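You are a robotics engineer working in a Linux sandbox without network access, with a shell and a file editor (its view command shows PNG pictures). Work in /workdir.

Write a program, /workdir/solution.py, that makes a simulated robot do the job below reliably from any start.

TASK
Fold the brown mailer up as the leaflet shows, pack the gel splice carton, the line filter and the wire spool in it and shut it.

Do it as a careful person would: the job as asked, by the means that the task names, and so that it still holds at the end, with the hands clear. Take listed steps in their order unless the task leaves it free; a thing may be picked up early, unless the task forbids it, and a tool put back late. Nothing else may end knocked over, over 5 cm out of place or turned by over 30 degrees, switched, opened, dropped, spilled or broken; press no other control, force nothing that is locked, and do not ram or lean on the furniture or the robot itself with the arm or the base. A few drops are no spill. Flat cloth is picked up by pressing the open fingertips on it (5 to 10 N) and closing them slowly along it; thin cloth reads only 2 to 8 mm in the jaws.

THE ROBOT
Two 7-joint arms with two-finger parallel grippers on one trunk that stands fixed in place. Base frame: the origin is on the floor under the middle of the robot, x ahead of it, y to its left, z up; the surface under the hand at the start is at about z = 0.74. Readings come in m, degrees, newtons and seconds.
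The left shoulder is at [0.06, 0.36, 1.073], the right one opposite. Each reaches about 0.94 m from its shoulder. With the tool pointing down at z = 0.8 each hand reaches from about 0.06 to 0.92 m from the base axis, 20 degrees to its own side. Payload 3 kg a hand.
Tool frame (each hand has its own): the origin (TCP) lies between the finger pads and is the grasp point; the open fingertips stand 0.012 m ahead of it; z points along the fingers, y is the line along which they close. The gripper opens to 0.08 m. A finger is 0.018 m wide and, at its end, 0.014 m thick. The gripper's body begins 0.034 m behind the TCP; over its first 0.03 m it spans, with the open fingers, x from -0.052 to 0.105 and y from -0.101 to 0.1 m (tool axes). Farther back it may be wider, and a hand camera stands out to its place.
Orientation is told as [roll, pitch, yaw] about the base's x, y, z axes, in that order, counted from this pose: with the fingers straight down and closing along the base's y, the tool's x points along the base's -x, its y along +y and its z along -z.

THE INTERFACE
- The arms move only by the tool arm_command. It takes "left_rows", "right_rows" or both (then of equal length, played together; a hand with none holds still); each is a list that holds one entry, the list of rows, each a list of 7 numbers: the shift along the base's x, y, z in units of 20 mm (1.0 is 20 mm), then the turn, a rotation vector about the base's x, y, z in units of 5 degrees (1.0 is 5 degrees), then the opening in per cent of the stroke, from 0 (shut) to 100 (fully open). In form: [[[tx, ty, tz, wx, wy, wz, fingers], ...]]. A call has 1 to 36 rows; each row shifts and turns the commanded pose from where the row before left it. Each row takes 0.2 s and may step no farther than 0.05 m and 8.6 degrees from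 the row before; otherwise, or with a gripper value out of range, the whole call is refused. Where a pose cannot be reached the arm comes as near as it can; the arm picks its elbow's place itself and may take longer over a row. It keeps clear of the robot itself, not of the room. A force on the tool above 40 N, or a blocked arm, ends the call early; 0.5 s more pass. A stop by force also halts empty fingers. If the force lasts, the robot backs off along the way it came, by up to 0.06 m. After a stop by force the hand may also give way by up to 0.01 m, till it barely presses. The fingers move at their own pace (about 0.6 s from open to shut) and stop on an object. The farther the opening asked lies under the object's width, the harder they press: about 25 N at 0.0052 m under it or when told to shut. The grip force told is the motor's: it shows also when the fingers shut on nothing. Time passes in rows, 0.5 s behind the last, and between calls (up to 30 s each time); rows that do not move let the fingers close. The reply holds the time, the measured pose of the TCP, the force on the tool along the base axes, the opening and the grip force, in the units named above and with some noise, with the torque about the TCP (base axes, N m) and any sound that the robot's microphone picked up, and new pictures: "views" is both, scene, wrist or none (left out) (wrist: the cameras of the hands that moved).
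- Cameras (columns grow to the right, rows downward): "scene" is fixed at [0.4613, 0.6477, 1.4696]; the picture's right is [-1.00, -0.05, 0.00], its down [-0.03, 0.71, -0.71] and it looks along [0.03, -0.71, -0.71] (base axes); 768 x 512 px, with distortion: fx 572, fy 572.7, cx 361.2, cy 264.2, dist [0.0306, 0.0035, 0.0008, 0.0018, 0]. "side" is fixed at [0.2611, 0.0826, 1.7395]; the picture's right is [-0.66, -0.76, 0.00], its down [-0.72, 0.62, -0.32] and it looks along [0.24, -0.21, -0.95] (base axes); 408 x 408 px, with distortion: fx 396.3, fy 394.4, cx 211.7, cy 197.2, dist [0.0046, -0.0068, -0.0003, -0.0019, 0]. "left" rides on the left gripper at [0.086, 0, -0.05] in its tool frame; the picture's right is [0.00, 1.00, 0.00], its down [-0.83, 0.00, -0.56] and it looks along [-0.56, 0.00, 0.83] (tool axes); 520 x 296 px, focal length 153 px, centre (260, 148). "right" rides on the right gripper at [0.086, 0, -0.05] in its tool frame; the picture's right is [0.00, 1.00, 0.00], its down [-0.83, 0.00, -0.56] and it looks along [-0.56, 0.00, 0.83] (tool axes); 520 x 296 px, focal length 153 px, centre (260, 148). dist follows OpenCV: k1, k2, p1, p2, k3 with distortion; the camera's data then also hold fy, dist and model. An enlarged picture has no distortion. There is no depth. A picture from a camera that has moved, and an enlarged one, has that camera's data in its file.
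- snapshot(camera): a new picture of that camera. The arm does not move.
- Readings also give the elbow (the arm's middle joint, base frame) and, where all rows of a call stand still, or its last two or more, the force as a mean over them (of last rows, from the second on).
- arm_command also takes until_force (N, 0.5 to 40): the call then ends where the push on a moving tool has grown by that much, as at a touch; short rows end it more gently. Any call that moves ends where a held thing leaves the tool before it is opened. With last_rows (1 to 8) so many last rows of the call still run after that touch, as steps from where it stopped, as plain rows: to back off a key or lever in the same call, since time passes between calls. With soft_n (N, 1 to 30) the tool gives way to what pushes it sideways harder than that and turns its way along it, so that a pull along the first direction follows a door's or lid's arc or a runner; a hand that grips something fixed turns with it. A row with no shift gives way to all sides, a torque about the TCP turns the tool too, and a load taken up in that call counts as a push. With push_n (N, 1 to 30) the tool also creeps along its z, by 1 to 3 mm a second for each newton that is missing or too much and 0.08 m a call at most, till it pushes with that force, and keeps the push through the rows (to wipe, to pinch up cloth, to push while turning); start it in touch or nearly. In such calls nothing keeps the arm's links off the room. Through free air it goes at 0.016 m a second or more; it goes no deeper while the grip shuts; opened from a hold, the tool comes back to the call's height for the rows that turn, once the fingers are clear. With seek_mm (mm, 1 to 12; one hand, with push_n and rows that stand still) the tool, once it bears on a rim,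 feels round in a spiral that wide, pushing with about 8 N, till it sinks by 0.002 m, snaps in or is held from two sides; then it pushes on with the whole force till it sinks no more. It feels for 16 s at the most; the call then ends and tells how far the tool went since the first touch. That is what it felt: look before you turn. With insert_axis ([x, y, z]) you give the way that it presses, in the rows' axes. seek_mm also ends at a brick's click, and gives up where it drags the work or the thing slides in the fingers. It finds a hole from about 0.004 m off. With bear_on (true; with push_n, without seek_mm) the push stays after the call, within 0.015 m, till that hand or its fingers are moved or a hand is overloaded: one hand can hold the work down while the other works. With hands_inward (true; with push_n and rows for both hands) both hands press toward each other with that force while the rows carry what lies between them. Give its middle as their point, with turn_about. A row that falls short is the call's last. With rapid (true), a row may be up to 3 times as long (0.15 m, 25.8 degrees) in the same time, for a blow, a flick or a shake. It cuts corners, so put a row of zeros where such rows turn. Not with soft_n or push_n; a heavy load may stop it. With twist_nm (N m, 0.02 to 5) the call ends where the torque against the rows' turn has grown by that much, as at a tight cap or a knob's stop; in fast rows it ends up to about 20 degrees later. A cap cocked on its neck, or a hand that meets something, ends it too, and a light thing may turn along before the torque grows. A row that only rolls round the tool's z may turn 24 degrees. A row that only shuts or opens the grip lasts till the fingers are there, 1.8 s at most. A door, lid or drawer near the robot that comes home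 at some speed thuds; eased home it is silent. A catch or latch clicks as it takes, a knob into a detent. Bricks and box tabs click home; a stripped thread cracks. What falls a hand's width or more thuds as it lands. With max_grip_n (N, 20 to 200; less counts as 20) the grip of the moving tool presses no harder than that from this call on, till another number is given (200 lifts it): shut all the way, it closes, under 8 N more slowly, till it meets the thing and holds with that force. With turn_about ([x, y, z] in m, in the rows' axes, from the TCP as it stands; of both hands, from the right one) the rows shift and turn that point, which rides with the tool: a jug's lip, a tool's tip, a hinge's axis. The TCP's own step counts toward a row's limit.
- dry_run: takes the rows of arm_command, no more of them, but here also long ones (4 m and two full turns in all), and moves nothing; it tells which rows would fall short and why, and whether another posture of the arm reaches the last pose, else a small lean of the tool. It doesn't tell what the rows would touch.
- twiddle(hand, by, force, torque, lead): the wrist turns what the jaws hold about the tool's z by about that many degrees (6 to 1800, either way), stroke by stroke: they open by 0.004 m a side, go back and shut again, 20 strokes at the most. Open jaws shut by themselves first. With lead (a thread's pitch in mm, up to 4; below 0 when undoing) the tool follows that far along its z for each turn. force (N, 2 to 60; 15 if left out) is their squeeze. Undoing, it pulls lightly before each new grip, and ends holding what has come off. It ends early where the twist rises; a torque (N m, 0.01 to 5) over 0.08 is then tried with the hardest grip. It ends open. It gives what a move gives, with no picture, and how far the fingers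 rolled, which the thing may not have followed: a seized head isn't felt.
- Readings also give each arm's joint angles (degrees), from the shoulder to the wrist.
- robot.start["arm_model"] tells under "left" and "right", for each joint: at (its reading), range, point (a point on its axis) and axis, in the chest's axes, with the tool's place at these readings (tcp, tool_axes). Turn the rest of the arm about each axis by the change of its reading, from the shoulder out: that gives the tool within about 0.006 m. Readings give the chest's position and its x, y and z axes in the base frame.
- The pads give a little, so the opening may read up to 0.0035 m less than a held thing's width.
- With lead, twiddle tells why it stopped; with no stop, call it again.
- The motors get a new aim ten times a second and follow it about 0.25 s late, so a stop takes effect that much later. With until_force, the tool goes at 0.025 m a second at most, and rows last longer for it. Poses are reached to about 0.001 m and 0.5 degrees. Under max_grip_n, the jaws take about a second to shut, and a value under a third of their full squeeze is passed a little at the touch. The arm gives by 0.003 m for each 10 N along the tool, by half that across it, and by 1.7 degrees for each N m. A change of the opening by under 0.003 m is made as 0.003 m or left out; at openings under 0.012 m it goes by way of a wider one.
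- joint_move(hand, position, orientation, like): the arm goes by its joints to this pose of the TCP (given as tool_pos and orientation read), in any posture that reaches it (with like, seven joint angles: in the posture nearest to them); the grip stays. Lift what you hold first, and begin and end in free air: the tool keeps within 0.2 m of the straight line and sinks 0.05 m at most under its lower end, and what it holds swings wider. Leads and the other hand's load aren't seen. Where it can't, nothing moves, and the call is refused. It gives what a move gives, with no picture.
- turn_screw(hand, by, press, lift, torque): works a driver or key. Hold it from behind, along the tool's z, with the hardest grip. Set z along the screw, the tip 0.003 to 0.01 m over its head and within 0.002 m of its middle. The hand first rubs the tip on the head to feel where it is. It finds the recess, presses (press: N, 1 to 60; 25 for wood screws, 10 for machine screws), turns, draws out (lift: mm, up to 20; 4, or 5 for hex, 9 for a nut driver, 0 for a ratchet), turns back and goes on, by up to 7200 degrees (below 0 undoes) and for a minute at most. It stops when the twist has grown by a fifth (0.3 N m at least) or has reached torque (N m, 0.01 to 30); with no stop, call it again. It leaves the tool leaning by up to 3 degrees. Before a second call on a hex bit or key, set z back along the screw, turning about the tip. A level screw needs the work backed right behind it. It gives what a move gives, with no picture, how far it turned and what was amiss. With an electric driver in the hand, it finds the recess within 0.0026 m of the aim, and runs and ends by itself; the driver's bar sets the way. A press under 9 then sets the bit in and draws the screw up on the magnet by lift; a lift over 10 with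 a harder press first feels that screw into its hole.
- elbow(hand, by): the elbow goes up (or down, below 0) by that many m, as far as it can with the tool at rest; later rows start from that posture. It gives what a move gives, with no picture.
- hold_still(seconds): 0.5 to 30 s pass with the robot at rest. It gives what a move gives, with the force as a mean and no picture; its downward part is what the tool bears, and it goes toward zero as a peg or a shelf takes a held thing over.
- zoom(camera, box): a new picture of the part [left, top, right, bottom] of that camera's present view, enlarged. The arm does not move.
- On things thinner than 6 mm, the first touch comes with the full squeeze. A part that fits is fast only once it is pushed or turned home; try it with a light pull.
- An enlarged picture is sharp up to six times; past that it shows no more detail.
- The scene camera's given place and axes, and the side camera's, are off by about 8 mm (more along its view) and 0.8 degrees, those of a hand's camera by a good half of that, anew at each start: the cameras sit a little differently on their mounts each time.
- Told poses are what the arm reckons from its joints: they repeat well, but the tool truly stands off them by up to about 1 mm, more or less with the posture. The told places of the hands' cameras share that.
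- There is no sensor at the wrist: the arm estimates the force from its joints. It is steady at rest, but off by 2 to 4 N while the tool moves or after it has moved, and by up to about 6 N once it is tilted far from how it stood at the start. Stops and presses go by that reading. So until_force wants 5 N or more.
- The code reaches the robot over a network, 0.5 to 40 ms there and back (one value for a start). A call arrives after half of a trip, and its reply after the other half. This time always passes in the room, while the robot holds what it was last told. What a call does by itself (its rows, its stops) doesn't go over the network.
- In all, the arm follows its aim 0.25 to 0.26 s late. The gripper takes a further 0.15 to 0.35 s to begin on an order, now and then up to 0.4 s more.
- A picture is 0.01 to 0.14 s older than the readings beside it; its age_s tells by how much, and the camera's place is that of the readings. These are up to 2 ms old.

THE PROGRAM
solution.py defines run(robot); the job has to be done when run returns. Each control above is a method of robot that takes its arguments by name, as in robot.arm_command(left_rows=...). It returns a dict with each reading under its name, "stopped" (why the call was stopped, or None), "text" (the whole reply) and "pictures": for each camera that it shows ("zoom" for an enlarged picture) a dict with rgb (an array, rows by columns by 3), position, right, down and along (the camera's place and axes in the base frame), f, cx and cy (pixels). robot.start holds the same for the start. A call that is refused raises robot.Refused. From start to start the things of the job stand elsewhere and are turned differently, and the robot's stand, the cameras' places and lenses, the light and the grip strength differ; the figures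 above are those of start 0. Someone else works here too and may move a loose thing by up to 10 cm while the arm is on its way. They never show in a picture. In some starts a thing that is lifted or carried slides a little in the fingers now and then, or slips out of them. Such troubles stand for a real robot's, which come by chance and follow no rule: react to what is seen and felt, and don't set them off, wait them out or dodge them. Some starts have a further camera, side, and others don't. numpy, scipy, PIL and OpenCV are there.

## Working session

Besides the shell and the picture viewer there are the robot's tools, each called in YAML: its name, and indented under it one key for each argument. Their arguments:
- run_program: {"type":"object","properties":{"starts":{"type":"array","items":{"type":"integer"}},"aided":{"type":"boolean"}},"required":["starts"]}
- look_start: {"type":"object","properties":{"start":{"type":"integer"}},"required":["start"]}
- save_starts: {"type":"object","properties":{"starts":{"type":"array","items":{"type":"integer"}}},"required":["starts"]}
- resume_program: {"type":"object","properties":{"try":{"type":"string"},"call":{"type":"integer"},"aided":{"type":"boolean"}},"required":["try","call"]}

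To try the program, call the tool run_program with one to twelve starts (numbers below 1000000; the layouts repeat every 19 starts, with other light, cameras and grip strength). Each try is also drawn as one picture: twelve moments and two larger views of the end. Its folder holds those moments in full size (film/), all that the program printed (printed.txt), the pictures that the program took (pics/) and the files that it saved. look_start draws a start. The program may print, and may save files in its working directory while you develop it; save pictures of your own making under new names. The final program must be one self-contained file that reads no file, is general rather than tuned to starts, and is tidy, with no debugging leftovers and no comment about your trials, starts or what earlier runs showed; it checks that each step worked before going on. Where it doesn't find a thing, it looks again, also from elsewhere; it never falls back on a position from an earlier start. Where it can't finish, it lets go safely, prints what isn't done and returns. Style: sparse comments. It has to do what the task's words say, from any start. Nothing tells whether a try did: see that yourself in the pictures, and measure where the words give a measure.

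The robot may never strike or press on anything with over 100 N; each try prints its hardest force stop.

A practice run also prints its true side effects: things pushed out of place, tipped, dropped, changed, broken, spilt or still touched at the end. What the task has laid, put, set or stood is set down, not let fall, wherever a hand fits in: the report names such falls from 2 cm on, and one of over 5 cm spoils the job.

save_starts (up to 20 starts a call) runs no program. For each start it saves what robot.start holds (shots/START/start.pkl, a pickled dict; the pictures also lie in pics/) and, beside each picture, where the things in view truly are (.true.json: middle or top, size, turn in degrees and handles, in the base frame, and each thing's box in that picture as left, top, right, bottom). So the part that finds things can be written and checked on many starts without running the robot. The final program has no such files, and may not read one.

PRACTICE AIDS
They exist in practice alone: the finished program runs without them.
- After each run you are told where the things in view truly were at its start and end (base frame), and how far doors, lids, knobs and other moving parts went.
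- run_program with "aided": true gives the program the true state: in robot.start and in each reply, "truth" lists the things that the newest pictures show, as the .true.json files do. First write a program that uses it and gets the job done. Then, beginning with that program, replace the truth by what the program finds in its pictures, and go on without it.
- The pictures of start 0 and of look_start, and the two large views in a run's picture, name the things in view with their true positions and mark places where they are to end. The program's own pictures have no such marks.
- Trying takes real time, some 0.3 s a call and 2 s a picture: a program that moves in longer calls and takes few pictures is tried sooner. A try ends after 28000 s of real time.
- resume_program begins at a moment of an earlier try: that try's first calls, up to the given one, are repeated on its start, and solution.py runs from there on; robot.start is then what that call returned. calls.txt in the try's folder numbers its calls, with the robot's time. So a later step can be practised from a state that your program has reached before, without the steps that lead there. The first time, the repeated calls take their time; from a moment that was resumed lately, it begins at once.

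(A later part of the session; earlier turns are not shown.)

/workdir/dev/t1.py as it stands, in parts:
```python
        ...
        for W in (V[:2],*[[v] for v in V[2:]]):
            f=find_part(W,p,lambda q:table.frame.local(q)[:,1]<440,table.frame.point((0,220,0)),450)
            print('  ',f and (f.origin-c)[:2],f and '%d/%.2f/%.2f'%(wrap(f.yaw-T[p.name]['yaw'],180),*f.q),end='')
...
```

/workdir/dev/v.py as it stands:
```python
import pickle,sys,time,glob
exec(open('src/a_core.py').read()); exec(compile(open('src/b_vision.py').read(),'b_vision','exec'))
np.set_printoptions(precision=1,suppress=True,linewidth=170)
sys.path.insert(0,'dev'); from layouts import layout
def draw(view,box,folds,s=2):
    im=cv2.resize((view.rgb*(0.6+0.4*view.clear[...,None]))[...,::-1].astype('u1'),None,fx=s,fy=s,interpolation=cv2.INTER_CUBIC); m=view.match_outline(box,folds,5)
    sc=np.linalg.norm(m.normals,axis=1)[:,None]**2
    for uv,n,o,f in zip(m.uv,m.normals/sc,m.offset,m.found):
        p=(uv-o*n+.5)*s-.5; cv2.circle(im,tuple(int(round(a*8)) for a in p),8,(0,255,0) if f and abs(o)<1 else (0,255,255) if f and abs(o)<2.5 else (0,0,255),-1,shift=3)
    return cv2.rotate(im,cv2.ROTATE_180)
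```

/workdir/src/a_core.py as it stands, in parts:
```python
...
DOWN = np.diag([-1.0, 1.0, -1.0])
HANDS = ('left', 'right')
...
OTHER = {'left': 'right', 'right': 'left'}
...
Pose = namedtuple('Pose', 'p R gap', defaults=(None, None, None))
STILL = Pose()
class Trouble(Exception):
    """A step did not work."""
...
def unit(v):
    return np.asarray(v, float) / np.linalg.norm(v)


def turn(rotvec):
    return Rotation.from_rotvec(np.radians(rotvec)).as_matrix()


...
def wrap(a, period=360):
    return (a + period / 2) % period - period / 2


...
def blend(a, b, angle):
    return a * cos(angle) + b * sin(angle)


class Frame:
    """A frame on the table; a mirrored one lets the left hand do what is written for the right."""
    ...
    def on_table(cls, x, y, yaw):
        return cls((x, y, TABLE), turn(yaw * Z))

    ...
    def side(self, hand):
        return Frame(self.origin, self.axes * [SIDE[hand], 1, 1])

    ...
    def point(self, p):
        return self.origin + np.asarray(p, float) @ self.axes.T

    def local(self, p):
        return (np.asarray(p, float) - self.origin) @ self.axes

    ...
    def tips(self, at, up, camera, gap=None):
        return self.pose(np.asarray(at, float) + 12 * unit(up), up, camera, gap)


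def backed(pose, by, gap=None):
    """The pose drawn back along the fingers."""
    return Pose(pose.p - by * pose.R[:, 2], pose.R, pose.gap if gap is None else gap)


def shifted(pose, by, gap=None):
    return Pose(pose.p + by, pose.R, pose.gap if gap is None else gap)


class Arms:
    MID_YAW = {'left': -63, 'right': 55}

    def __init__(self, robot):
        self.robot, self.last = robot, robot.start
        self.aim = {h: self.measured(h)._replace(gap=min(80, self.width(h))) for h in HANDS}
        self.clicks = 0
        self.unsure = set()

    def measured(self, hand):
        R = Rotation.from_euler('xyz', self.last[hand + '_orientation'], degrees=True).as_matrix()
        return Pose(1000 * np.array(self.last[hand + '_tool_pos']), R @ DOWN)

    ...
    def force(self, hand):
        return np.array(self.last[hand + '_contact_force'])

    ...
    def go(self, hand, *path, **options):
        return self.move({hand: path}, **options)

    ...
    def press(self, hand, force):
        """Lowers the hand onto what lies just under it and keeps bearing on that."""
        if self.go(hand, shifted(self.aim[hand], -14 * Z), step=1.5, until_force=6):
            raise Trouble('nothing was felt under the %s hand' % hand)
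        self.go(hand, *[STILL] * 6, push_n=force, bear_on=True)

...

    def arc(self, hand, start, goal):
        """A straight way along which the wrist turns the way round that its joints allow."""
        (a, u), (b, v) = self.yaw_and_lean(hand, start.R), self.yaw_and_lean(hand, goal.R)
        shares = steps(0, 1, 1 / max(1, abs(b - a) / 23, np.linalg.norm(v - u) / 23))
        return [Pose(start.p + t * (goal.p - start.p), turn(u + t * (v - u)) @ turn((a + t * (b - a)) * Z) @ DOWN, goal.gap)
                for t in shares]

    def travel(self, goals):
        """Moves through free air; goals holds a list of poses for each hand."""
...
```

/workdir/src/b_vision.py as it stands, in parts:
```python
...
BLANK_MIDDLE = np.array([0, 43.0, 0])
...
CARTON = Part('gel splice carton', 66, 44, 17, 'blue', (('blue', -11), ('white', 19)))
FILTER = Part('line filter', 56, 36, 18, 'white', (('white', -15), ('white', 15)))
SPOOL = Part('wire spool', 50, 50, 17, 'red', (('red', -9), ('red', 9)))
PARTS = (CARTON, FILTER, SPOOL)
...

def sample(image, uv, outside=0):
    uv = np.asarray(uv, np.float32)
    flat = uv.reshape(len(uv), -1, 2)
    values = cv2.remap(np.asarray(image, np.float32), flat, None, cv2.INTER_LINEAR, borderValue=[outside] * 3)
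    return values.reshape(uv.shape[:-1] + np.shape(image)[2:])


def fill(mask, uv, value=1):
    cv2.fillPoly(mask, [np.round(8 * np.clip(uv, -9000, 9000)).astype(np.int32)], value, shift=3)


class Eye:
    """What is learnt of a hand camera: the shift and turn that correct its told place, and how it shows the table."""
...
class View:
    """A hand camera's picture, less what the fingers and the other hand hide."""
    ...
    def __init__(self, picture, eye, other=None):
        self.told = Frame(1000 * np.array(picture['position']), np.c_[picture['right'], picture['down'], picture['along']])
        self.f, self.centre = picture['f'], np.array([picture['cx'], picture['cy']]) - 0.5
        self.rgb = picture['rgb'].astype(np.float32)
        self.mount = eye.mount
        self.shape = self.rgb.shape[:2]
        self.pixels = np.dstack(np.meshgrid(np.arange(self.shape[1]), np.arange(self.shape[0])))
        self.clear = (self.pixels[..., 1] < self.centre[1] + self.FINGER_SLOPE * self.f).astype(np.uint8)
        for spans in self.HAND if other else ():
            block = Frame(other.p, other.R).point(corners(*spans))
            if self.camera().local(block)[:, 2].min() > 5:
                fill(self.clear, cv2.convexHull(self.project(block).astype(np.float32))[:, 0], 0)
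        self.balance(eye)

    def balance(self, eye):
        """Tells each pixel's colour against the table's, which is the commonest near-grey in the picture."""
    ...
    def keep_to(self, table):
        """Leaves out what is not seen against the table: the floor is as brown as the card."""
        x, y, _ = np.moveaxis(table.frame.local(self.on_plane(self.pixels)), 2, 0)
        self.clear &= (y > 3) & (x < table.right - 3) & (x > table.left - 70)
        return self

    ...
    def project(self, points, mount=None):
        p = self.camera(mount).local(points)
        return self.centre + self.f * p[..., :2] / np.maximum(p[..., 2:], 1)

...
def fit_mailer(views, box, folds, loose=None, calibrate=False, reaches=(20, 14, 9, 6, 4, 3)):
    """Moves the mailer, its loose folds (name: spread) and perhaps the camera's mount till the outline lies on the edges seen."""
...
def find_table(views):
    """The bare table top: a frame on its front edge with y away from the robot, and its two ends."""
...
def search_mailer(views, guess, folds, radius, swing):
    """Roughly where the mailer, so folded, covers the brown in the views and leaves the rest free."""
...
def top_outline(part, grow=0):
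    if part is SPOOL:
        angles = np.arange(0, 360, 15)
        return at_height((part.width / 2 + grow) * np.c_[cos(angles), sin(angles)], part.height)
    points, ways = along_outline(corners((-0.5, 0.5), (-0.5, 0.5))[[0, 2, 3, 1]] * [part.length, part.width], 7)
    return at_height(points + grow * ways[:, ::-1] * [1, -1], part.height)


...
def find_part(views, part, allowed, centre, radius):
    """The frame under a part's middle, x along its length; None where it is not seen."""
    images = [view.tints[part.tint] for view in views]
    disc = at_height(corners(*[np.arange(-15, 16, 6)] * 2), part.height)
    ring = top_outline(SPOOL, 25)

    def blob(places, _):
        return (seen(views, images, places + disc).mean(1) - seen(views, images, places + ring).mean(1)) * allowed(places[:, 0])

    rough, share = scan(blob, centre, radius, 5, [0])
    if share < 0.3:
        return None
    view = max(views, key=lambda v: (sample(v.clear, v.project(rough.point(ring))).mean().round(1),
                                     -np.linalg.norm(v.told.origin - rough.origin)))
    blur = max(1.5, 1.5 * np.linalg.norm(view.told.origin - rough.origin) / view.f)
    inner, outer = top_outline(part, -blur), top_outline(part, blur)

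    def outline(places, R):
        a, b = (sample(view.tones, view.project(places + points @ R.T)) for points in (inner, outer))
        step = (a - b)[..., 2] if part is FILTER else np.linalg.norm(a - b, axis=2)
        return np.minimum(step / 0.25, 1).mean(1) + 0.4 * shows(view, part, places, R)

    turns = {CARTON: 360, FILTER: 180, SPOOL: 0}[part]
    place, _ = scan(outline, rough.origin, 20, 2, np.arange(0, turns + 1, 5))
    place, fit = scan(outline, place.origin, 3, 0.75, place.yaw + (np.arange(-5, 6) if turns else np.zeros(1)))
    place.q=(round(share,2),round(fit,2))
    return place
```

```bash
cd /workdir; python3 - <<'E'
s=open('src/b_vision.py').read()
s=s.replace("[[0, 2, 3, 1]]","[[0, 1, 3, 2]]").replace("np.minimum(step / 0.25, 1).mean(1) + 0.4 *","(step / (np.abs(step) + 0.25)).mean(1) + 0.25 *").replace("max(1.5, 1.5 * np.linalg","max(1.5, 1.2 * np.linalg")
open('src/b_vision.py','w').write(s)
E
python3 dev/t1.py 046_start2 046_start16 | grep -v -E '^(left|right|046)'
```

```text
   [ 1.5 -1.1] 0/0.58/1.01   None None   None None   [ 1.8 -0.6] 0/0.54/1.03   None None gel splice carton 1.3796088695526123
   [1.8 0.9] 1/0.71/0.87   [3.  5.6] 2/0.71/0.55   [151.8 431.1] -10/0.70/0.34   [2.  1.1] 0/0.74/0.90   [3.  0.9] 0/0.74/0.61 line filter 1.9549980163574219
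   [-3.5 -0.9] -37/0.92/0.98   [-0.2 -0.1] -37/0.88/0.97   [ 4.8 -0.9] -37/0.83/0.94   [-3.5 -4.1] -37/0.86/0.99   [ 1.8 -0.1] -37/0.83/1.00 wire spool 2.3422327041625977
   [-1.7 -2.3] 0/0.53/0.93   [-4.5 -0.3] -1/0.71/0.90   None None   [-5.5 13.9] 3/0.73/0.85   None None gel splice carton 1.4108836650848389
   [-1.7 -3.3] 0/0.70/0.79   [ 53.5 112.4] 53/0.92/0.49   [-4.5  0.4] 0/0.51/0.50   [-188.7 -106.3] -23/0.36/0.61   [-2.7 -1.1] -1/0.62/0.48 line filter 1.9779763221740723
   [-3.2 -6.1] -66/0.95/0.98   [-12.5 -11.3] -66/0.62/0.93   [-5.2 -2.3] -66/0.85/0.99   [-1.2 -2.3] -66/0.95/0.99   [ -7.7 -19.6] -66/0.94/0.99 wire spool 2.3777472972869873
0    1.0 [4.  4.8] 0/0.69/0.94   0.7 [3.8 4.2] 1/0.86/0.80   1.0 [-9.2 -3.8] 35/0.87/0.98
1    0.8 [ 0.  -9.2] -1/0.67/0.95   1.0 [-2.  -9.2] 0/0.72/0.85   1.0 [-2.2 -5. ] 80/0.86/0.96
2    0.8 [ 5.2 -1.8] -1/0.68/1.00   0.8 [ 6.2 -1.2] 0/0.83/0.91   1.0 [-6.5 -1.2] -37/0.92/0.98
3    1.0 [0.8 6. ] 0/0.60/0.95   1.0 [-0.8  5. ] 0/0.73/0.90   1.0 [-11.8  -4.8] -77/0.96/0.98
4    0.5 [11. -3.] -3/0.68/0.71   1.0 [ 5. -7.] 0/0.71/0.84   1.0 [-14.2  -1.2] 13/0.90/1.00
5    1.0 [-3.5  0.8] 0/0.67/0.98   1.0 [-8.   1.2] 1/0.74/0.84   1.0 [-5.2 -7. ] -53/0.99/1.00
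6    0.7 [ 6.8 -5.5] 0/0.68/0.88   1.0 [ 1.8 -6.2] -3/0.78/0.83   1.0 [-11.2  -1.2] 74/0.90/1.00
7    1.0 [3.5 0.8] 0/0.74/0.94   1.0 [-1. -3.] -1/0.69/0.81   1.0 [-6.8  1. ] -51/0.91/0.97
8    1.0 [0.8 3.2] 1/0.64/1.00   0.2 None None   1.0 [-13.    8.8] -78/0.99/1.00
9    1.0 [3. 1.] 0/0.76/0.94   1.0 [ 0.  -0.2] 0/0.71/0.89   1.0 [ 6.  -2.8] 34/0.93/0.92
10    0.0 None None   1.0 [-1.  -1.2] -1/0.76/0.86   1.0 [-7.   5.8] -7/0.93/0.99
11    1.0 [ 4.8 -1.2] 0/0.61/0.97   1.0 [ 2.8 -2. ] 0/0.74/0.89   1.0 [-5. -8.] 26/0.93/1.01
12    1.0 [-8.8  0. ] 1/0.61/0.80   1.0 [-4.  -0.8] -1/0.77/0.75   1.0 [-3.  -4.8] 86/0.93/0.93
13    0.0 None None   0.7 [1.2 3. ] 2/0.79/0.69   1.0 [-0.2 -1.8] 27/0.89/1.00
14    1.0 [ 3.2 -3.8] -1/0.68/0.98   0.0 None None   0.0 None None
15    0.0 None None   1.0 [3.  2.8] 0/0.80/0.90   1.0 [-4.8 -5.2] 2/0.87/0.98
16    0.0 None None   1.0 [-4.  -5.2] 0/0.84/0.88   1.0 [-6.   3.8] -66/0.92/0.97
17    1.0 [ 0.8 -2. ] 1/0.66/0.92   0.2 [ 65.2 -79. ] -17/0.45/0.67   1.0 [10.2  8.8] -34/0.97/0.97
18    0.0 None None   1.0 [-2.  -4.8] -1/0.72/0.89   1.0 [1. 3.] 44/0.86/0.95
```

```bash
cd /workdir; python3 - <<'E'
s=open('src/b_vision.py').read()
s=s.replace("""    inner, outer = top_outline(part, -blur), top_outline(part, blur)

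    def outline(places, R):
        a, b = (sample(view.tones, view.project(places + points @ R.T)) for points in (inner, outer))
        step = (a - b)[..., 2] if part is FILTER else np.linalg.norm(a - b, axis=2)
""","""    inner, outer = (top_outline(part, d - 5.5 * (part is SPOOL)) for d in (-blur, blur))

    def outline(places, R):
        a, b = (sample(view.tones, view.project(places + points @ R.T)) for points in (inner, outer))
        step = {CARTON: np.linalg.norm(a - b, axis=2), FILTER: (a - b)[..., 2], SPOOL: (a - b)[..., 0]}[part]
""")
open('src/b_vision.py','w').write(s)
s=open('src/a_core.py').read()
s=s.replace("""    MID_YAW = {'left': -63, 'right': 55}
""","""    MID_YAW = {'left': -63, 'right': 55}
    SHOULDER = {'left': np.array([60, 360, 1073]), 'right': np.array([60, -360, 1073])}
""")
s=s.replace("""    def arc(self, hand, start, goal):""","""    def cramped(self, hand, pose, room=0):
        \"\"\"Whether the wrist would lie nearer to the shoulder than the elbow can bend.\"\"\"
        return np.linalg.norm(pose.p - 207 * pose.R[:, 2] - self.SHOULDER[hand]) < 322 + room

    def eased(self, hand, pose):
        away = unit(np.cross(Z, pose.p - self.SHOULDER[hand]))
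        for _ in range(20):
            if self.cramped(hand, pose, 6):
                pose = pose._replace(R=turn(2 * away) @ pose.R)
        return pose

    def arc(self, hand, start, goal):""")
s=s.replace("""np.linalg.norm(v - u) / 23))
        return [Pose(start.p + t * (goal.p - start.p), turn(u + t * (v - u)) @ turn((a + t * (b - a)) * Z) @ DOWN, goal.gap)
                for t in shares]""","""np.linalg.norm(v - u) / 23, np.linalg.norm(goal.p - start.p) / 140))
        return [self.eased(hand, Pose(start.p + t * (goal.p - start.p), turn(u + t * (v - u)) @ turn((a + t * (b - a)) * Z) @ DOWN, goal.gap))
                for t in shares]""")
open('src/a_core.py','w').write(s)
E
python3 dev/t1.py 046_start2 046_start16 | grep -E 'spool'
cat > src/c_look.py <<'E'


class Looker:
    """Keeps track of the table, the mailer and the parts."""
    ZOOM = [110, 0, 410, 200]

    def __init__(self, robot):
        self.robot, self.arms = robot, Arms(robot)
        self.eyes = {hand: Eye() for hand in HANDS}
        self.table = self.box = None
        self.folds, self.places = {}, {}

    def view(self, hand):
        picture = self.robot.zoom(camera=hand, box=self.ZOOM)['pictures']['zoom']
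        view = View(picture, self.eyes[hand], self.arms.measured(OTHER[hand]))
        return view.keep_to(self.table) if self.table else view

    def level(self, hand, at):
        return Frame(at, self.table.frame.axes).side(hand)

    def rest(self, hand):
        at = self.box.point(BLANK_MIDDLE)
        return self.level(hand, [max(at[0], 440), *at[1:]]).pose((310, -63, 240), Z, X - Y)

    def look(self, hand, at, bearing, height=260, gap=None):
        """Bearing 0 looks from the robot's side, 90 from the hand's own side."""
        toward = blend(-Y, X, bearing)
        self.arms.travel({hand: [self.level(hand, at).pose((0.6 * height - 56) * toward + height * Z, Z, toward, gap)]})
        return self.view(hand)

    def survey(self):
        """Finds the table, the blank and the parts, and learns each camera's mount from three views of the blank."""
        for x in (500, 440, 560):
            self.table = None
            self.arms.travel({h: [Frame.on_table(x, 0, -90).side(h).pose((180, 0, 440), blend(Z, Y, 15), -Y, 80)] for h in HANDS})
            wide = {hand: self.view(hand) for hand in HANDS}
            views = list(wide.values())
            self.table = table = find_table(views)
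            middle = Frame(table.frame.point(((table.left + table.right) / 2, 180, 0)), table.frame.axes)
            self.box = search_mailer([view.keep_to(table) for view in views], middle, {}, 240, 180)
            if all(self.calibrate(hand, wide[hand]) for hand in HANDS):
                for view in views:
                    view.clear = view.unhidden.copy()
                self.table = find_table(views)
                return [view.keep_to(self.table) for view in views]
        raise Trouble('the flat blank is not found')

    def calibrate(self, hand, wide):
        self.arms.travel({OTHER[hand]: [self.rest(OTHER[hand])]})
        views = [wide] + [self.look(hand, self.box.point(BLANK_MIDDLE), bearing) for bearing in (-20, 100)]
        fit = fit_mailer(views, self.box, {}, calibrate=True)
        if fit.agree['all'] < 0.85:
            self.eyes[hand].mount[:] = 0
            return False
        self.box = fit.box
        return True

    def locate(self, hand, bearings=(90, 40, 130), height=260, at=BLANK_MIDDLE, **loose):
        """Measures where the mailer stands, and its loose folds; returns the view."""
        loose = {name.replace('_', ' '): spread for name, spread in loose.items()}
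        for bearing in bearings:
            view = self.look(hand, self.box.point(at), bearing, height)
            fit = fit_mailer([view], self.box, self.folds, loose)
            if fit.agree['all'] < 0.8:
                rough = search_mailer([view], self.box, self.folds, 140, 45 if self.folds else 180)
                fit = max(fit, fit_mailer([view], rough, self.folds, loose), key=lambda f: f.agree['all'])
            self.report(view, fit)
            if fit.agree['all'] >= 0.7:
                self.box, self.folds = fit.box, fit.folds
                return view
        raise Trouble('the mailer does not look as it should')

    def allowed(self, part):
        """Where on the table the part may be looked for."""
        def test(points):
            x, y, _ = self.table.frame.local(points).T
            free = (y > 5) & (y < 450) & (x > self.table.left - 40) & (x < self.table.right)
            if part is FILTER and CARTON in self.places:
                free &= np.linalg.norm(points - self.places[CARTON].origin, axis=1) > 36
            return free
        return test

    def spot(self, part, views, near=None):
        """Notes where the views show the part, and tells whether they do."""
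        centre, radius = (self.table.frame.point(220 * Y), 500) if near is None else (near, 130)
        place = find_part(views, part, self.allowed(part), centre, radius)
        if place:
            self.places[part] = place
        return bool(place)

    def seek(self, part):
        """Looks the whole table over for the part."""
        for y, x in ((120, 250), (330, 250), (220, 60)):
            for hand in HANDS[::1 if part is SPOOL else -1]:
                view = self.look(hand, self.level(hand, self.table.frame.origin).point((x, y, 0)), 60)
                self.arms.travel({hand: [self.rest(hand)]})
                if self.spot(part, [view]):
                    return
        raise Trouble('the %s is not found' % part.name)
E
python3 - <<'E'
s=open('/workdir/src/b_vision.py').read()
s=s.replace("        self.balance(eye)\n","        self.unhidden = self.clear.copy()\n        self.balance(eye)\n")
open('/workdir/src/b_vision.py','w').write(s)
E
cat > dev/s2.py <<'E'
import pickle
np.set_printoptions(precision=1, suppress=True, linewidth=170)
class J(Looker):
    def report(s,view,fit): pass
def run(robot):
    j=J(robot); a=j.arms; views=j.survey(); print(j.table[1:],j.table.frame.origin,j.table.frame.yaw,j.box.origin,j.box.yaw,[e.mount for e in j.eyes.values()])
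    for p in PARTS: print(p.name,j.spot(p,views),j.places[p].origin,j.places[p].yaw,j.places[p].q)
    a.travel({'right':[j.rest('right')]})
    for move,rot,force,step,swing in((( 0,-30),0,12,4,3),((0,30),0,12,12,3),((0,0),25,12,4,3),((0,0),-25,12,4,8),((0,0),25,6,4,8),((0,0),-25,22,4,8),((0,-30),0,6,12,3),((0,30),0,22,12,3)):
        b=j.box; m=b.point(BLANK_MIDDLE); hold=j.level('left',m).tips((0,0,11),Z,-Y,80)
        a.travel({'left':[shifted(hold,40*Z)]}); a.go('left',hold,step=15); a.press('left',force)
        p=a.aim['left']; a.go('left',Pose(p.p+j.table.frame.axes@[*move,0],turn(rot*Z)@p.R),step=step,swing=swing,push_n=force); f=a.force('left')
        a.go('left',backed(a.aim['left'],30),step=15); j.locate('left',(0,))
        print(move,rot,force,step,swing,'->',(j.box.point(BLANK_MIDDLE)-m)@j.table.frame.axes,round(wrap(j.box.yaw-b.yaw),1),f)
    out=[]
    a.travel({'left':[j.rest('left')]})
    for p in PARTS:
        h='left' if p is SPOOL else 'right'; pl=j.places[p]
        for z in(120,50):
            g=Frame.on_table(*pl.origin[:2],wrap(pl.yaw,180)).tips((0,0,z),Z,-X,p.width+16); a.travel({h:[g]}); v=j.view(h); j.spot(p,[v],pl.origin); q=j.places[p]; print(p.name,z,q.origin,q.yaw,q.q); out.append(v)
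        a.travel({h:[j.rest(h)]})
E
cat src/a_core.py src/b_vision.py src/c_look.py dev/s2.py > solution.py; python3 -m py_compile solution.py
```

```text
   [ 0.5 -0.1] -37/0.92/0.93   [1.8 0.4] -37/0.88/0.97   [ 1.5 -0.1] -37/0.83/1.00   [ 1.  -0.1] -37/0.86/1.01   [1.  1.1] -37/0.83/0.94 wire spool 2.2021982669830322
   [ 0.3 -3.3] -66/0.95/0.91   [-14.5 -13.3] -66/0.62/0.75   [-0.5 -2.3] -66/0.85/1.00   [ 1.5 -0.3] -66/0.95/0.97   [ 0.3 -0.3] -66/0.94/0.93 wire spool 2.245969295501709
```

run_program:
  starts: [12]
  aided: true

```text
start 12: the program crashed; ended at 19 s after 13 calls; force stops 0; side effects: none; picture: runs/047_start12/film.png
truly, at the start (base frame, m): brown mailer middle [0.554, 0.042, 0.741], turned 148.0 degrees; gel splice carton middle [0.696, -0.29, 0.748], turned 11.0 degrees; brown mailer inside top [0.552, 0.039, 0.743], turned 148.0 degrees; line filter middle [0.555, -0.294, 0.749], turned 88.0 degrees; wire spool middle [0.606, 0.26, 0.748], turned -86.0 degrees; brown mailer right front ear middle [0.506, 0.17, 0.741], turned to -0.0 degrees (shut 90.0, open 0.0); brown mailer front wall middle [0.598, 0.114, 0.741], turned to 0.0 degrees (shut 90.0, open 0.0); brown mailer right outer wall middle [0.45, 0.106, 0.741], turned to -0.0 degrees (shut 90.0, open 0.0); brown mailer right wall top middle [0.419, 0.126, 0.741], turned to -0.0 degrees (shut 90.0, open 0.0); brown mailer left front ear middle [0.689, 0.057, 0.741], turned to -0.0 degrees (shut 90.0, open 0.0); brown mailer right inner wall middle [0.388, 0.145, 0.741], turned to -0.0 degrees (shut 90.0, open 0.0); brown mailer left lid wing middle [0.552, -0.154, 0.741], turned to 0.0 degrees (shut 90.0, open 0.0); brown mailer right back ear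 middle [0.418, 0.028, 0.741], turned to 0.0 degrees (shut 90.0, open 0.0); brown mailer left outer wall middle [0.658, -0.022, 0.741], turned to -0.0 degrees (shut 90.0, open 0.0); brown mailer back wall middle [0.509, -0.03, 0.741], turned to -0.0 degrees (shut 90.0, open 0.0); brown mailer left back ear middle [0.601, -0.085, 0.741], turned to 0.0 degrees (shut 90.0, open 0.0)
truly, at the end (base frame, m): brown mailer middle [0.554, 0.042, 0.741], turned 148.0 degrees; gel splice carton middle [0.696, -0.29, 0.748], turned 11.0 degrees; brown mailer inside top [0.552, 0.039, 0.743], turned 148.0 degrees; line filter middle [0.555, -0.294, 0.749], turned 88.0 degrees; wire spool middle [0.606, 0.26, 0.748], turned -86.0 degrees; brown mailer left back ear middle [0.601, -0.085, 0.741], turned to 0.0 degrees (shut 90.0, open 0.0); brown mailer left lid wing middle [0.552, -0.154, 0.741], turned to 0.0 degrees (shut 90.0, open 0.0); brown mailer back wall middle [0.509, -0.03, 0.741], turned to -0.0 degrees (shut 90.0, open 0.0); brown mailer lid middle [0.465, -0.101, 0.741], turned to -0.0 degrees (shut 90.0, open 0.0); brown mailer right front ear middle [0.506, 0.17, 0.741], turned to -0.0 degrees (shut 90.0, open 0.0); brown mailer left outer wall middle [0.658, -0.022, 0.741], turned to -0.0 degrees (shut 90.0, open 0.0); brown mailer tuck flap middle [0.423, -0.169, 0.741], turned to -0.0 degrees (shut 90.0, open 0.0); brown mailer left wall top middle [0.689, -0.041, 0.741], turned to -0.0 degrees (shut 90.0, open 0.0); brown mailer right inner wall middle [0.388, 0.145, 0.741], turned to -0.0 degrees (shut 90.0, open 0.0); brown mailer right wall top middle [0.419, 0.126, 0.741], turned to -0.0 degrees (shut 90.0, open 0.0); brown mailer left inner wall middle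 [0.719, -0.06, 0.741], turned to -0.0 degrees (shut 90.0, open 0.0)
truly, parts that move: brown mailer right front ear turns from 90 (shut) to 0 (open) degrees: -0 at the start, -0 to -0 on the way, -0 at the end; brown mailer front wall turns from 90 (shut) to 0 (open) degrees: 0 at the start, 0 to 0 on the way, 0 at the end; brown mailer right outer wall turns from 90 (shut) to 0 (open) degrees: -0 at the start, -0 to -0 on the way, -0 at the end; brown mailer right wall top turns from 90 (shut) to 0 (open) degrees: -0 at the start, -0 to -0 on the way, -0 at the end; brown mailer left front ear turns from 90 (shut) to 0 (open) degrees: -0 at the start, -0 to -0 on the way, -0 at the end; brown mailer right inner wall turns from 90 (shut) to 0 (open) degrees: -0 at the start, -0 to -0 on the way, -0 at the end; brown mailer left lid wing turns from 90 (shut) to 0 (open) degrees: 0 at the start, 0 to 0 on the way, 0 at the end; brown mailer right back ear turns from 90 (shut) to 0 (open) degrees: 0 at the start, 0 to 0 on the way, 0 at the end
(np.int64(-332), np.int64(412)) [334.6  -0.  740. ] -89.80148983903835 [552.4  43.6 740. ] 148.64482787262835 [array([ 4.9,  0.7, -1.7,  0.2, -0.1,  0.4]), array([ 2.3,  1.3, -6.4, -0.7,  0.1, -0.2])]
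Traceback (most recent call last):
  File "solution.py", line 686, in run
    for p in PARTS: print(p.name,j.spot(p,views),j.places[p].origin,j.places[p].yaw,j.places[p].q)
                                 ~~~~~~^^^^^^^^^
  File "solution.py", line 666, in spot
    place = find_part(views, part, self.allowed(part), centre, radius)
  File "solution.py", line 563, in find_part
    rough, share = scan(blob, centre, radius, 5, [0])
                   ~~~~^^^^^^^^^^^^^^^^^^^^^^^^^^^^^^
  File "solution.py", line 470, in scan
    scores = np.array([score(places[:, None], turn(yaw * Z)) for yaw in yaws])
                       ~~~~~^^^^^^^^^^^^^^^^^^^^^^^^^^^^^^^^
  File "solution.py", line 561, in blob
    return (seen(views, images, places + disc).mean(1) - seen(views, images, places + ring).mean(1)) * allowed(places[:, 0])
            ~~~~^^^^^^^^^^^^^^^^^^^^^^^^^^^^^^
  File "solution.py", line 462, in seen
    value, clear = np.moveaxis(sample(np.dstack([image, view.clear]), view.project(points)), -1, 0)
                               ~~~~~~^^^^^^^^^^^^^^^^^^^^^^^^^^^^^^^^^^^^^^^^^^^^^^^^^^^^^^
  File "solution.py", line 297, in sample
    values = cv2.remap(np.asarray(image, np.float32), flat, None, cv2.INTER_LINEAR, borderValue=[outside] * 3)
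cv2.error: OpenCV(4.12.0) /io/opencv/modules/imgproc/src/imgwarp.cpp:1713: error: (-215:Assertion failed) dst.cols < SHRT_MAX && dst.rows < SHRT_MAX && src.cols < SHRT_MAX && src.rows < SHRT_MAX in function 'remap'
```

```bash
cd /workdir; python3 - <<'E'
s=open('src/b_vision.py').read()
a=s.index("def sample("); b=s.index("def fill(")
s=s[:a]+'''def sample(image, uv):
    """The image's values at these pixels; 0 outside it."""
    image, count = np.asarray(image, np.float32), uv[..., 0].size
    rows = np.resize(uv.astype(np.float32), (count // 1024 + 1, 1024, 2))
    values = cv2.remap(image, rows, None, cv2.INTER_LINEAR).reshape(-1, *image.shape[2:])
    return values[:count].reshape(uv.shape[:-1] + image.shape[2:])


'''+s[b:]
open('src/b_vision.py','w').write(s)
E
sed -i 's/220,0)),450/220,0)),500/' dev/t1.py; python3 dev/t1.py 046_start2 | head -6;  cat src/a_core.py src/b_vision.py src/c_look.py dev/s2.py > solution.py
```

```text
046_start2 [391.8  -0.  740. ] (np.int64(-332), np.int64(404)) blank [684.5 -10.7 740. ] 76.77472526301685 true [0.677, -0.007, 0.741] 77.0 0.47356677055358887
left [677.6  -7.3 740. ] 77.1849221753411 [ 3.5  1.3  1.4 -0.1 -0.2 -0.4] 0.984313725490196 0.639815092086792
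right [678.6  -7.2 740. ] 77.44476216258509 [ 1.7 -1.4 -4.6  0.1 -0.2 -0.5] 0.9848675914249685 0.8071048259735107
   [ 1.5 -1.1] 0/0.58/1.01   None None   None None   [ 1.8 -0.6] 0/0.54/1.03   None None gel splice carton 1.5368351936340332
   [1.8 0.9] 1/0.71/0.87   [3.  5.6] 2/0.71/0.55   [151.8 431.1] -10/0.70/0.34   [2.  1.1] 0/0.74/0.90   [3.  0.9] 0/0.74/0.61 line filter 2.2276012897491455
   [ 0.5 -0.1] -37/0.92/0.93   [1.8 0.4] -37/0.88/0.97   [ 1.5 -0.1] -37/0.83/1.00   [ 1.  -0.1] -37/0.86/1.01   [1.  1.1] -37/0.83/0.94 wire spool 2.743422031402588
```

run_program:
  starts: [12]
  aided: false

```text
start 12: the program crashed; ended at 44 s after 28 calls; force stops 1, the hardest at 40 N; side effects: mailer back is still touched; picture: runs/048_start12/film.png
truly, at the start (base frame, m): brown mailer middle [0.554, 0.042, 0.741], turned 148.0 degrees; gel splice carton middle [0.696, -0.29, 0.748], turned 11.0 degrees; brown mailer inside top [0.552, 0.039, 0.743], turned 148.0 degrees; line filter middle [0.555, -0.294, 0.749], turned 88.0 degrees; wire spool middle [0.606, 0.26, 0.748], turned -86.0 degrees; brown mailer right front ear middle [0.506, 0.17, 0.741], turned to -0.0 degrees (shut 90.0, open 0.0); brown mailer front wall middle [0.598, 0.114, 0.741], turned to 0.0 degrees (shut 90.0, open 0.0); brown mailer right outer wall middle [0.45, 0.106, 0.741], turned to -0.0 degrees (shut 90.0, open 0.0); brown mailer right wall top middle [0.419, 0.126, 0.741], turned to -0.0 degrees (shut 90.0, open 0.0); brown mailer left front ear middle [0.689, 0.057, 0.741], turned to -0.0 degrees (shut 90.0, open 0.0); brown mailer right inner wall middle [0.388, 0.145, 0.741], turned to -0.0 degrees (shut 90.0, open 0.0); brown mailer left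 lid wing middle [0.552, -0.154, 0.741], turned to 0.0 degrees (shut 90.0, open 0.0); brown mailer right back ear middle [0.418, 0.028, 0.741], turned to 0.0 degrees (shut 90.0, open 0.0); brown mailer left outer wall middle [0.658, -0.022, 0.741], turned to -0.0 degrees (shut 90.0, open 0.0); brown mailer back wall middle [0.509, -0.03, 0.741], turned to -0.0 degrees (shut 90.0, open 0.0); brown mailer left back ear middle [0.601, -0.085, 0.741], turned to 0.0 degrees (shut 90.0, open 0.0)
truly, at the end (base frame, m): brown mailer middle [0.535, 0.041, 0.741], turned 148.0 degrees; gel splice carton middle [0.696, -0.29, 0.748], turned 11.0 degrees; brown mailer inside top [0.533, 0.038, 0.743], turned 148.0 degrees; line filter middle [0.555, -0.294, 0.749], turned 88.0 degrees; wire spool middle [0.606, 0.26, 0.748], turned -86.0 degrees; brown mailer back wall middle [0.49, -0.031, 0.741], turned to -0.0 degrees (shut 90.0, open 0.0); brown mailer left back ear middle [0.582, -0.086, 0.742], turned to 0.2 degrees (shut 90.0, open 0.0); brown mailer right back ear middle [0.399, 0.027, 0.742], turned to 0.1 degrees (shut 90.0, open 0.0); brown mailer lid middle [0.446, -0.102, 0.742], turned to 0.1 degrees (shut 90.0, open 0.0); brown mailer front wall middle [0.579, 0.113, 0.742], turned to 0.1 degrees (shut 90.0, open 0.0); brown mailer left outer wall middle [0.639, -0.023, 0.742], turned to 0.0 degrees (shut 90.0, open 0.0); brown mailer right outer wall middle [0.431, 0.106, 0.742], turned to 0.0 degrees (shut 90.0, open 0.0); brown mailer left lid wing middle [0.533, -0.155, 0.742], turned to 0.1 degrees (shut 90.0, open 0.0); brown mailer right lid wing middle [0.36, -0.048, 0.742], turned to 0.1 degrees (shut 90.0, open 0.0); brown mailer left wall top middle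 [0.67, -0.042, 0.742], turned to 0.0 degrees (shut 90.0, open 0.0); brown mailer left front ear middle [0.67, 0.056, 0.742], turned to 0.0 degrees (shut 90.0, open 0.0)
truly, parts that move: brown mailer right front ear turns from 90 (shut) to 0 (open) degrees: -0 at the start, -0 to -0 on the way, 0 at the end; brown mailer front wall turns from 90 (shut) to 0 (open) degrees: 0 at the start, 0 to 0.1 on the way, 0.1 at the end; brown mailer right outer wall turns from 90 (shut) to 0 (open) degrees: -0 at the start, -0 to -0 on the way, 0 at the end; brown mailer right wall top turns from 90 (shut) to 0 (open) degrees: -0 at the start, -0 to -0 on the way, 0 at the end; brown mailer left front ear turns from 90 (shut) to 0 (open) degrees: -0 at the start, -0 to -0 on the way, 0 at the end; brown mailer right inner wall turns from 90 (shut) to 0 (open) degrees: -0 at the start, -0 to -0 on the way, 0 at the end; brown mailer left lid wing turns from 90 (shut) to 0 (open) degrees: 0 at the start, 0 to 0.1 on the way, 0.1 at the end; brown mailer right back ear turns from 90 (shut) to 0 (open) degrees: 0 at the start, 0 to 0.1 on the way, 0.1 at the end
(np.int64(-332), np.int64(412)) [335.1  -0.  740. ] -89.95337214414376 [552.6  43.4 740. ] 148.61078818185936 [array([ 4.4,  0.7, -1.8,  0.2, -0.1,  0.3]), array([ 2.5,  1.4, -6.5, -0.7,  0.1, -0.2])]
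gel splice carton True [ 695.3 -287.8  740. ] -167.00000000000003 (np.float64(0.77), np.float32(0.82))
line filter True [ 555.1 -292.8  740. ] 88.99999999999999 (np.float64(0.81), np.float32(0.74))
wire spool True [607.8 260.2 740. ] 0.0 (np.float64(0.92), np.float32(0.91))
(0, -30) 0 12 4 3 -> [  0.8 -20.8   0. ] -0.6 [ 6.   2.3 11.6]
Traceback (most recent call last):
  File "solution.py", line 692, in run
    p=a.aim['left']; a.go('left',Pose(p.p+j.table.frame.axes@[*move,0],turn(rot*Z)@p.R),step=step,swing=swing,push_n=force); f=a.force('left')
                     ~~~~^^^^^^^^^^^^^^^^^^^^^^^^^^^^^^^^^^^^^^^^^^^^^^^^^^^^^^^^^^^^^^^^^^^^^^^^^^^^^^^^^^^^^^^^^^^^^^^^^^
  File "solution.py", line 174, in go
    return self.move({hand: path}, **options)
           ~~~~~~~~~^^^^^^^^^^^^^^^^^^^^^^^^^
  File "solution.py", line 169, in move
    raise Trouble('a hand ran into something: ' + stopped[:80])
<run_path>.Trouble: a hand ran into something: stopped in row 2 (left hand): the force on the tool passed its limit at 40 N (th
```

```bash
cd /workdir; tail -5 runs/048_start12/calls.txt | cut -c1-300; python3 - <<'E'
s=open('dev/s2.py').read()
s=s.replace("a.press('left',force)","a.go('left',shifted(hold,-14*Z),step=1.5,until_force=6); bear(a,'left',force); f0=a.force('left')").replace(",push_n=force); f=","); f=").replace("1),f)","1),f0,f)")
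s=s.replace("def run(robot):","""def bear(arms, hand, force):
    for _ in range(8):
        missing = force - arms.force(hand)[2]
        if missing < 2: break
        arms.go(hand, shifted(arms.aim[hand], -min(2, 0.2 * missing) * Z), STILL, STILL)
def run(robot):""")
open('dev/s2.py','w').write(s)
E
cat src/a_core.py src/b_vision.py src/c_look.py dev/s2.py > solution.py
```

```text
24 37.9 s arm_command
25 39.0 s arm_command
26 41.4 s arm_command
27 43.1 s arm_command
28 43.9 s arm_command
```

run_program:
  starts: [12]
  aided: true

```text
start 12: the program crashed; ended at 48 s after 33 calls; force stops 1, the hardest at 40 N; side effects: none; picture: runs/049_start12/film.png
truly, at the start (base frame, m): brown mailer middle [0.554, 0.042, 0.741], turned 148.0 degrees; gel splice carton middle [0.696, -0.29, 0.748], turned 11.0 degrees; brown mailer inside top [0.552, 0.039, 0.743], turned 148.0 degrees; line filter middle [0.555, -0.294, 0.749], turned 88.0 degrees; wire spool middle [0.606, 0.26, 0.748], turned -86.0 degrees; brown mailer right front ear middle [0.506, 0.17, 0.741], turned to -0.0 degrees (shut 90.0, open 0.0); brown mailer front wall middle [0.598, 0.114, 0.741], turned to 0.0 degrees (shut 90.0, open 0.0); brown mailer right outer wall middle [0.45, 0.106, 0.741], turned to -0.0 degrees (shut 90.0, open 0.0); brown mailer right wall top middle [0.419, 0.126, 0.741], turned to -0.0 degrees (shut 90.0, open 0.0); brown mailer left front ear middle [0.689, 0.057, 0.741], turned to -0.0 degrees (shut 90.0, open 0.0); brown mailer right inner wall middle [0.388, 0.145, 0.741], turned to -0.0 degrees (shut 90.0, open 0.0); brown mailer left lid wing middle [0.552, -0.154, 0.741], turned to 0.0 degrees (shut 90.0, open 0.0); brown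 mailer right back ear middle [0.418, 0.028, 0.741], turned to 0.0 degrees (shut 90.0, open 0.0); brown mailer left outer wall middle [0.658, -0.022, 0.741], turned to -0.0 degrees (shut 90.0, open 0.0); brown mailer back wall middle [0.509, -0.03, 0.741], turned to -0.0 degrees (shut 90.0, open 0.0); brown mailer left back ear middle [0.601, -0.085, 0.741], turned to 0.0 degrees (shut 90.0, open 0.0)
truly, at the end (base frame, m): brown mailer middle [0.555, 0.041, 0.741], turned 148.0 degrees; gel splice carton middle [0.696, -0.29, 0.748], turned 11.0 degrees; brown mailer inside top [0.553, 0.037, 0.743], turned 148.0 degrees; line filter middle [0.555, -0.294, 0.749], turned 88.0 degrees; wire spool middle [0.606, 0.26, 0.748], turned -86.0 degrees; brown mailer back wall middle [0.511, -0.032, 0.741], turned to -0.0 degrees (shut 90.0, open 0.0); brown mailer left back ear middle [0.603, -0.087, 0.742], turned to 0.1 degrees (shut 90.0, open 0.0); brown mailer right back ear middle [0.42, 0.026, 0.742], turned to 0.1 degrees (shut 90.0, open 0.0); brown mailer front wall middle [0.6, 0.113, 0.742], turned to 0.1 degrees (shut 90.0, open 0.0); brown mailer left outer wall middle [0.659, -0.023, 0.742], turned to 0.0 degrees (shut 90.0, open 0.0); brown mailer lid middle [0.467, -0.103, 0.741], turned to 0.0 degrees (shut 90.0, open 0.0); brown mailer right outer wall middle [0.452, 0.105, 0.742], turned to 0.0 degrees (shut 90.0, open 0.0); brown mailer left wall top middle [0.691, -0.042, 0.742], turned to 0.0 degrees (shut 90.0, open 0.0); brown mailer left lid wing middle [0.554, -0.155, 0.742], turned to 0.1 degrees (shut 90.0, open 0.0); brown mailer left front ear middle [0.691, 0.056, 0.742], turned to 0.0 degrees (shut 90.0, open 0.0); brown mailer right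 lid wing middle [0.381, -0.049, 0.742], turned to 0.1 degrees (shut 90.0, open 0.0)
truly, parts that move: brown mailer right front ear turns from 90 (shut) to 0 (open) degrees: -0 at the start, -0 to -0 on the way, 0 at the end; brown mailer front wall turns from 90 (shut) to 0 (open) degrees: 0 at the start, 0 to 0.1 on the way, 0.1 at the end; brown mailer right outer wall turns from 90 (shut) to 0 (open) degrees: -0 at the start, -0 to -0 on the way, 0 at the end; brown mailer right wall top turns from 90 (shut) to 0 (open) degrees: -0 at the start, -0 to -0 on the way, -0 at the end; brown mailer left front ear turns from 90 (shut) to 0 (open) degrees: -0 at the start, -0 to -0 on the way, 0 at the end; brown mailer right inner wall turns from 90 (shut) to 0 (open) degrees: -0 at the start, -0 to -0 on the way, -0 at the end; brown mailer left lid wing turns from 90 (shut) to 0 (open) degrees: 0 at the start, 0 to 0.1 on the way, 0.1 at the end; brown mailer right back ear turns from 90 (shut) to 0 (open) degrees: 0 at the start, 0 to 0.1 on the way, 0.1 at the end
(np.int64(-332), np.int64(412)) [334.8  -0.  740. ] -89.7592980147813 [552.6  43.4 740. ] 148.62556605804048 [array([ 4.1,  0.6, -1.8,  0.2, -0. ,  0.3]), array([ 2.2,  1.2, -6.3, -0.7,  0.1, -0.2])]
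gel splice carton True [ 696.6 -287.1  740. ] -167.00000000000003 (np.float64(0.77), np.float32(0.82))
line filter True [ 555.6 -292.1  740. ] 88.0 (np.float64(0.76), np.float32(0.76))
wire spool True [608.1 260.2 740. ] 0.0 (np.float64(0.94), np.float32(0.9))
(0, -30) 0 12 4 3 -> [  1.4 -15.9   0. ] -0.4 [-1.   2.5 10.1] [4.3 2.4 9.3]
Traceback (most recent call last):
  File "solution.py", line 697, in run
    p=a.aim['left']; a.go('left',Pose(p.p+j.table.frame.axes@[*move,0],turn(rot*Z)@p.R),step=step,swing=swing); f=a.force('left')
                     ~~~~^^^^^^^^^^^^^^^^^^^^^^^^^^^^^^^^^^^^^^^^^^^^^^^^^^^^^^^^^^^^^^^^^^^^^^^^^^^^^^^^^^^^^
  File "solution.py", line 174, in go
    return self.move({hand: path}, **options)
           ~~~~~~~~~^^^^^^^^^^^^^^^^^^^^^^^^^
  File "solution.py", line 169, in move
    raise Trouble('a hand ran into something: ' + stopped[:80])
<run_path>.Trouble: a hand ran into something: stopped in row 3 (left hand): the force on the tool passed its limit at 40 N (th
```

```bash
cd /workdir; python3 - <<'E'
s=open('dev/s2.py').read()
a=s.index("((( 0,-30)"); b=s.index(":\n",a)
s=s[:a]+"(((0,0),25,12,4,2),((0,0),-25,12,4,5),((0,0),25,6,4,4),((0,0),-25,22,4,3),((0,-30),0,6,4,3),((0,30),0,22,3,3),((30,0),0,12,4,3),((-30,0),0,12,1.5,3),((0,-30),25,12,3,2))"+s[b:]
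s=s.replace("p=a.aim['left']; a.go('left',Pose(p.p+j.table.frame.axes@[*move,0],turn(rot*Z)@p.R),step=step,swing=swing); f=a.force('left')","p=a.aim['left']\n        try: a.go('left',Pose(p.p+j.table.frame.axes@[*move,0],turn(rot*Z)@p.R),step=step,swing=swing)\n        except Trouble as e: print(e)\n        f=a.force('left')")
open('dev/s2.py','w').write(s)
E
cat src/a_core.py src/b_vision.py src/c_look.py dev/s2.py > solution.py; python3 -m py_compile solution.py
```

```text
(no output)
```

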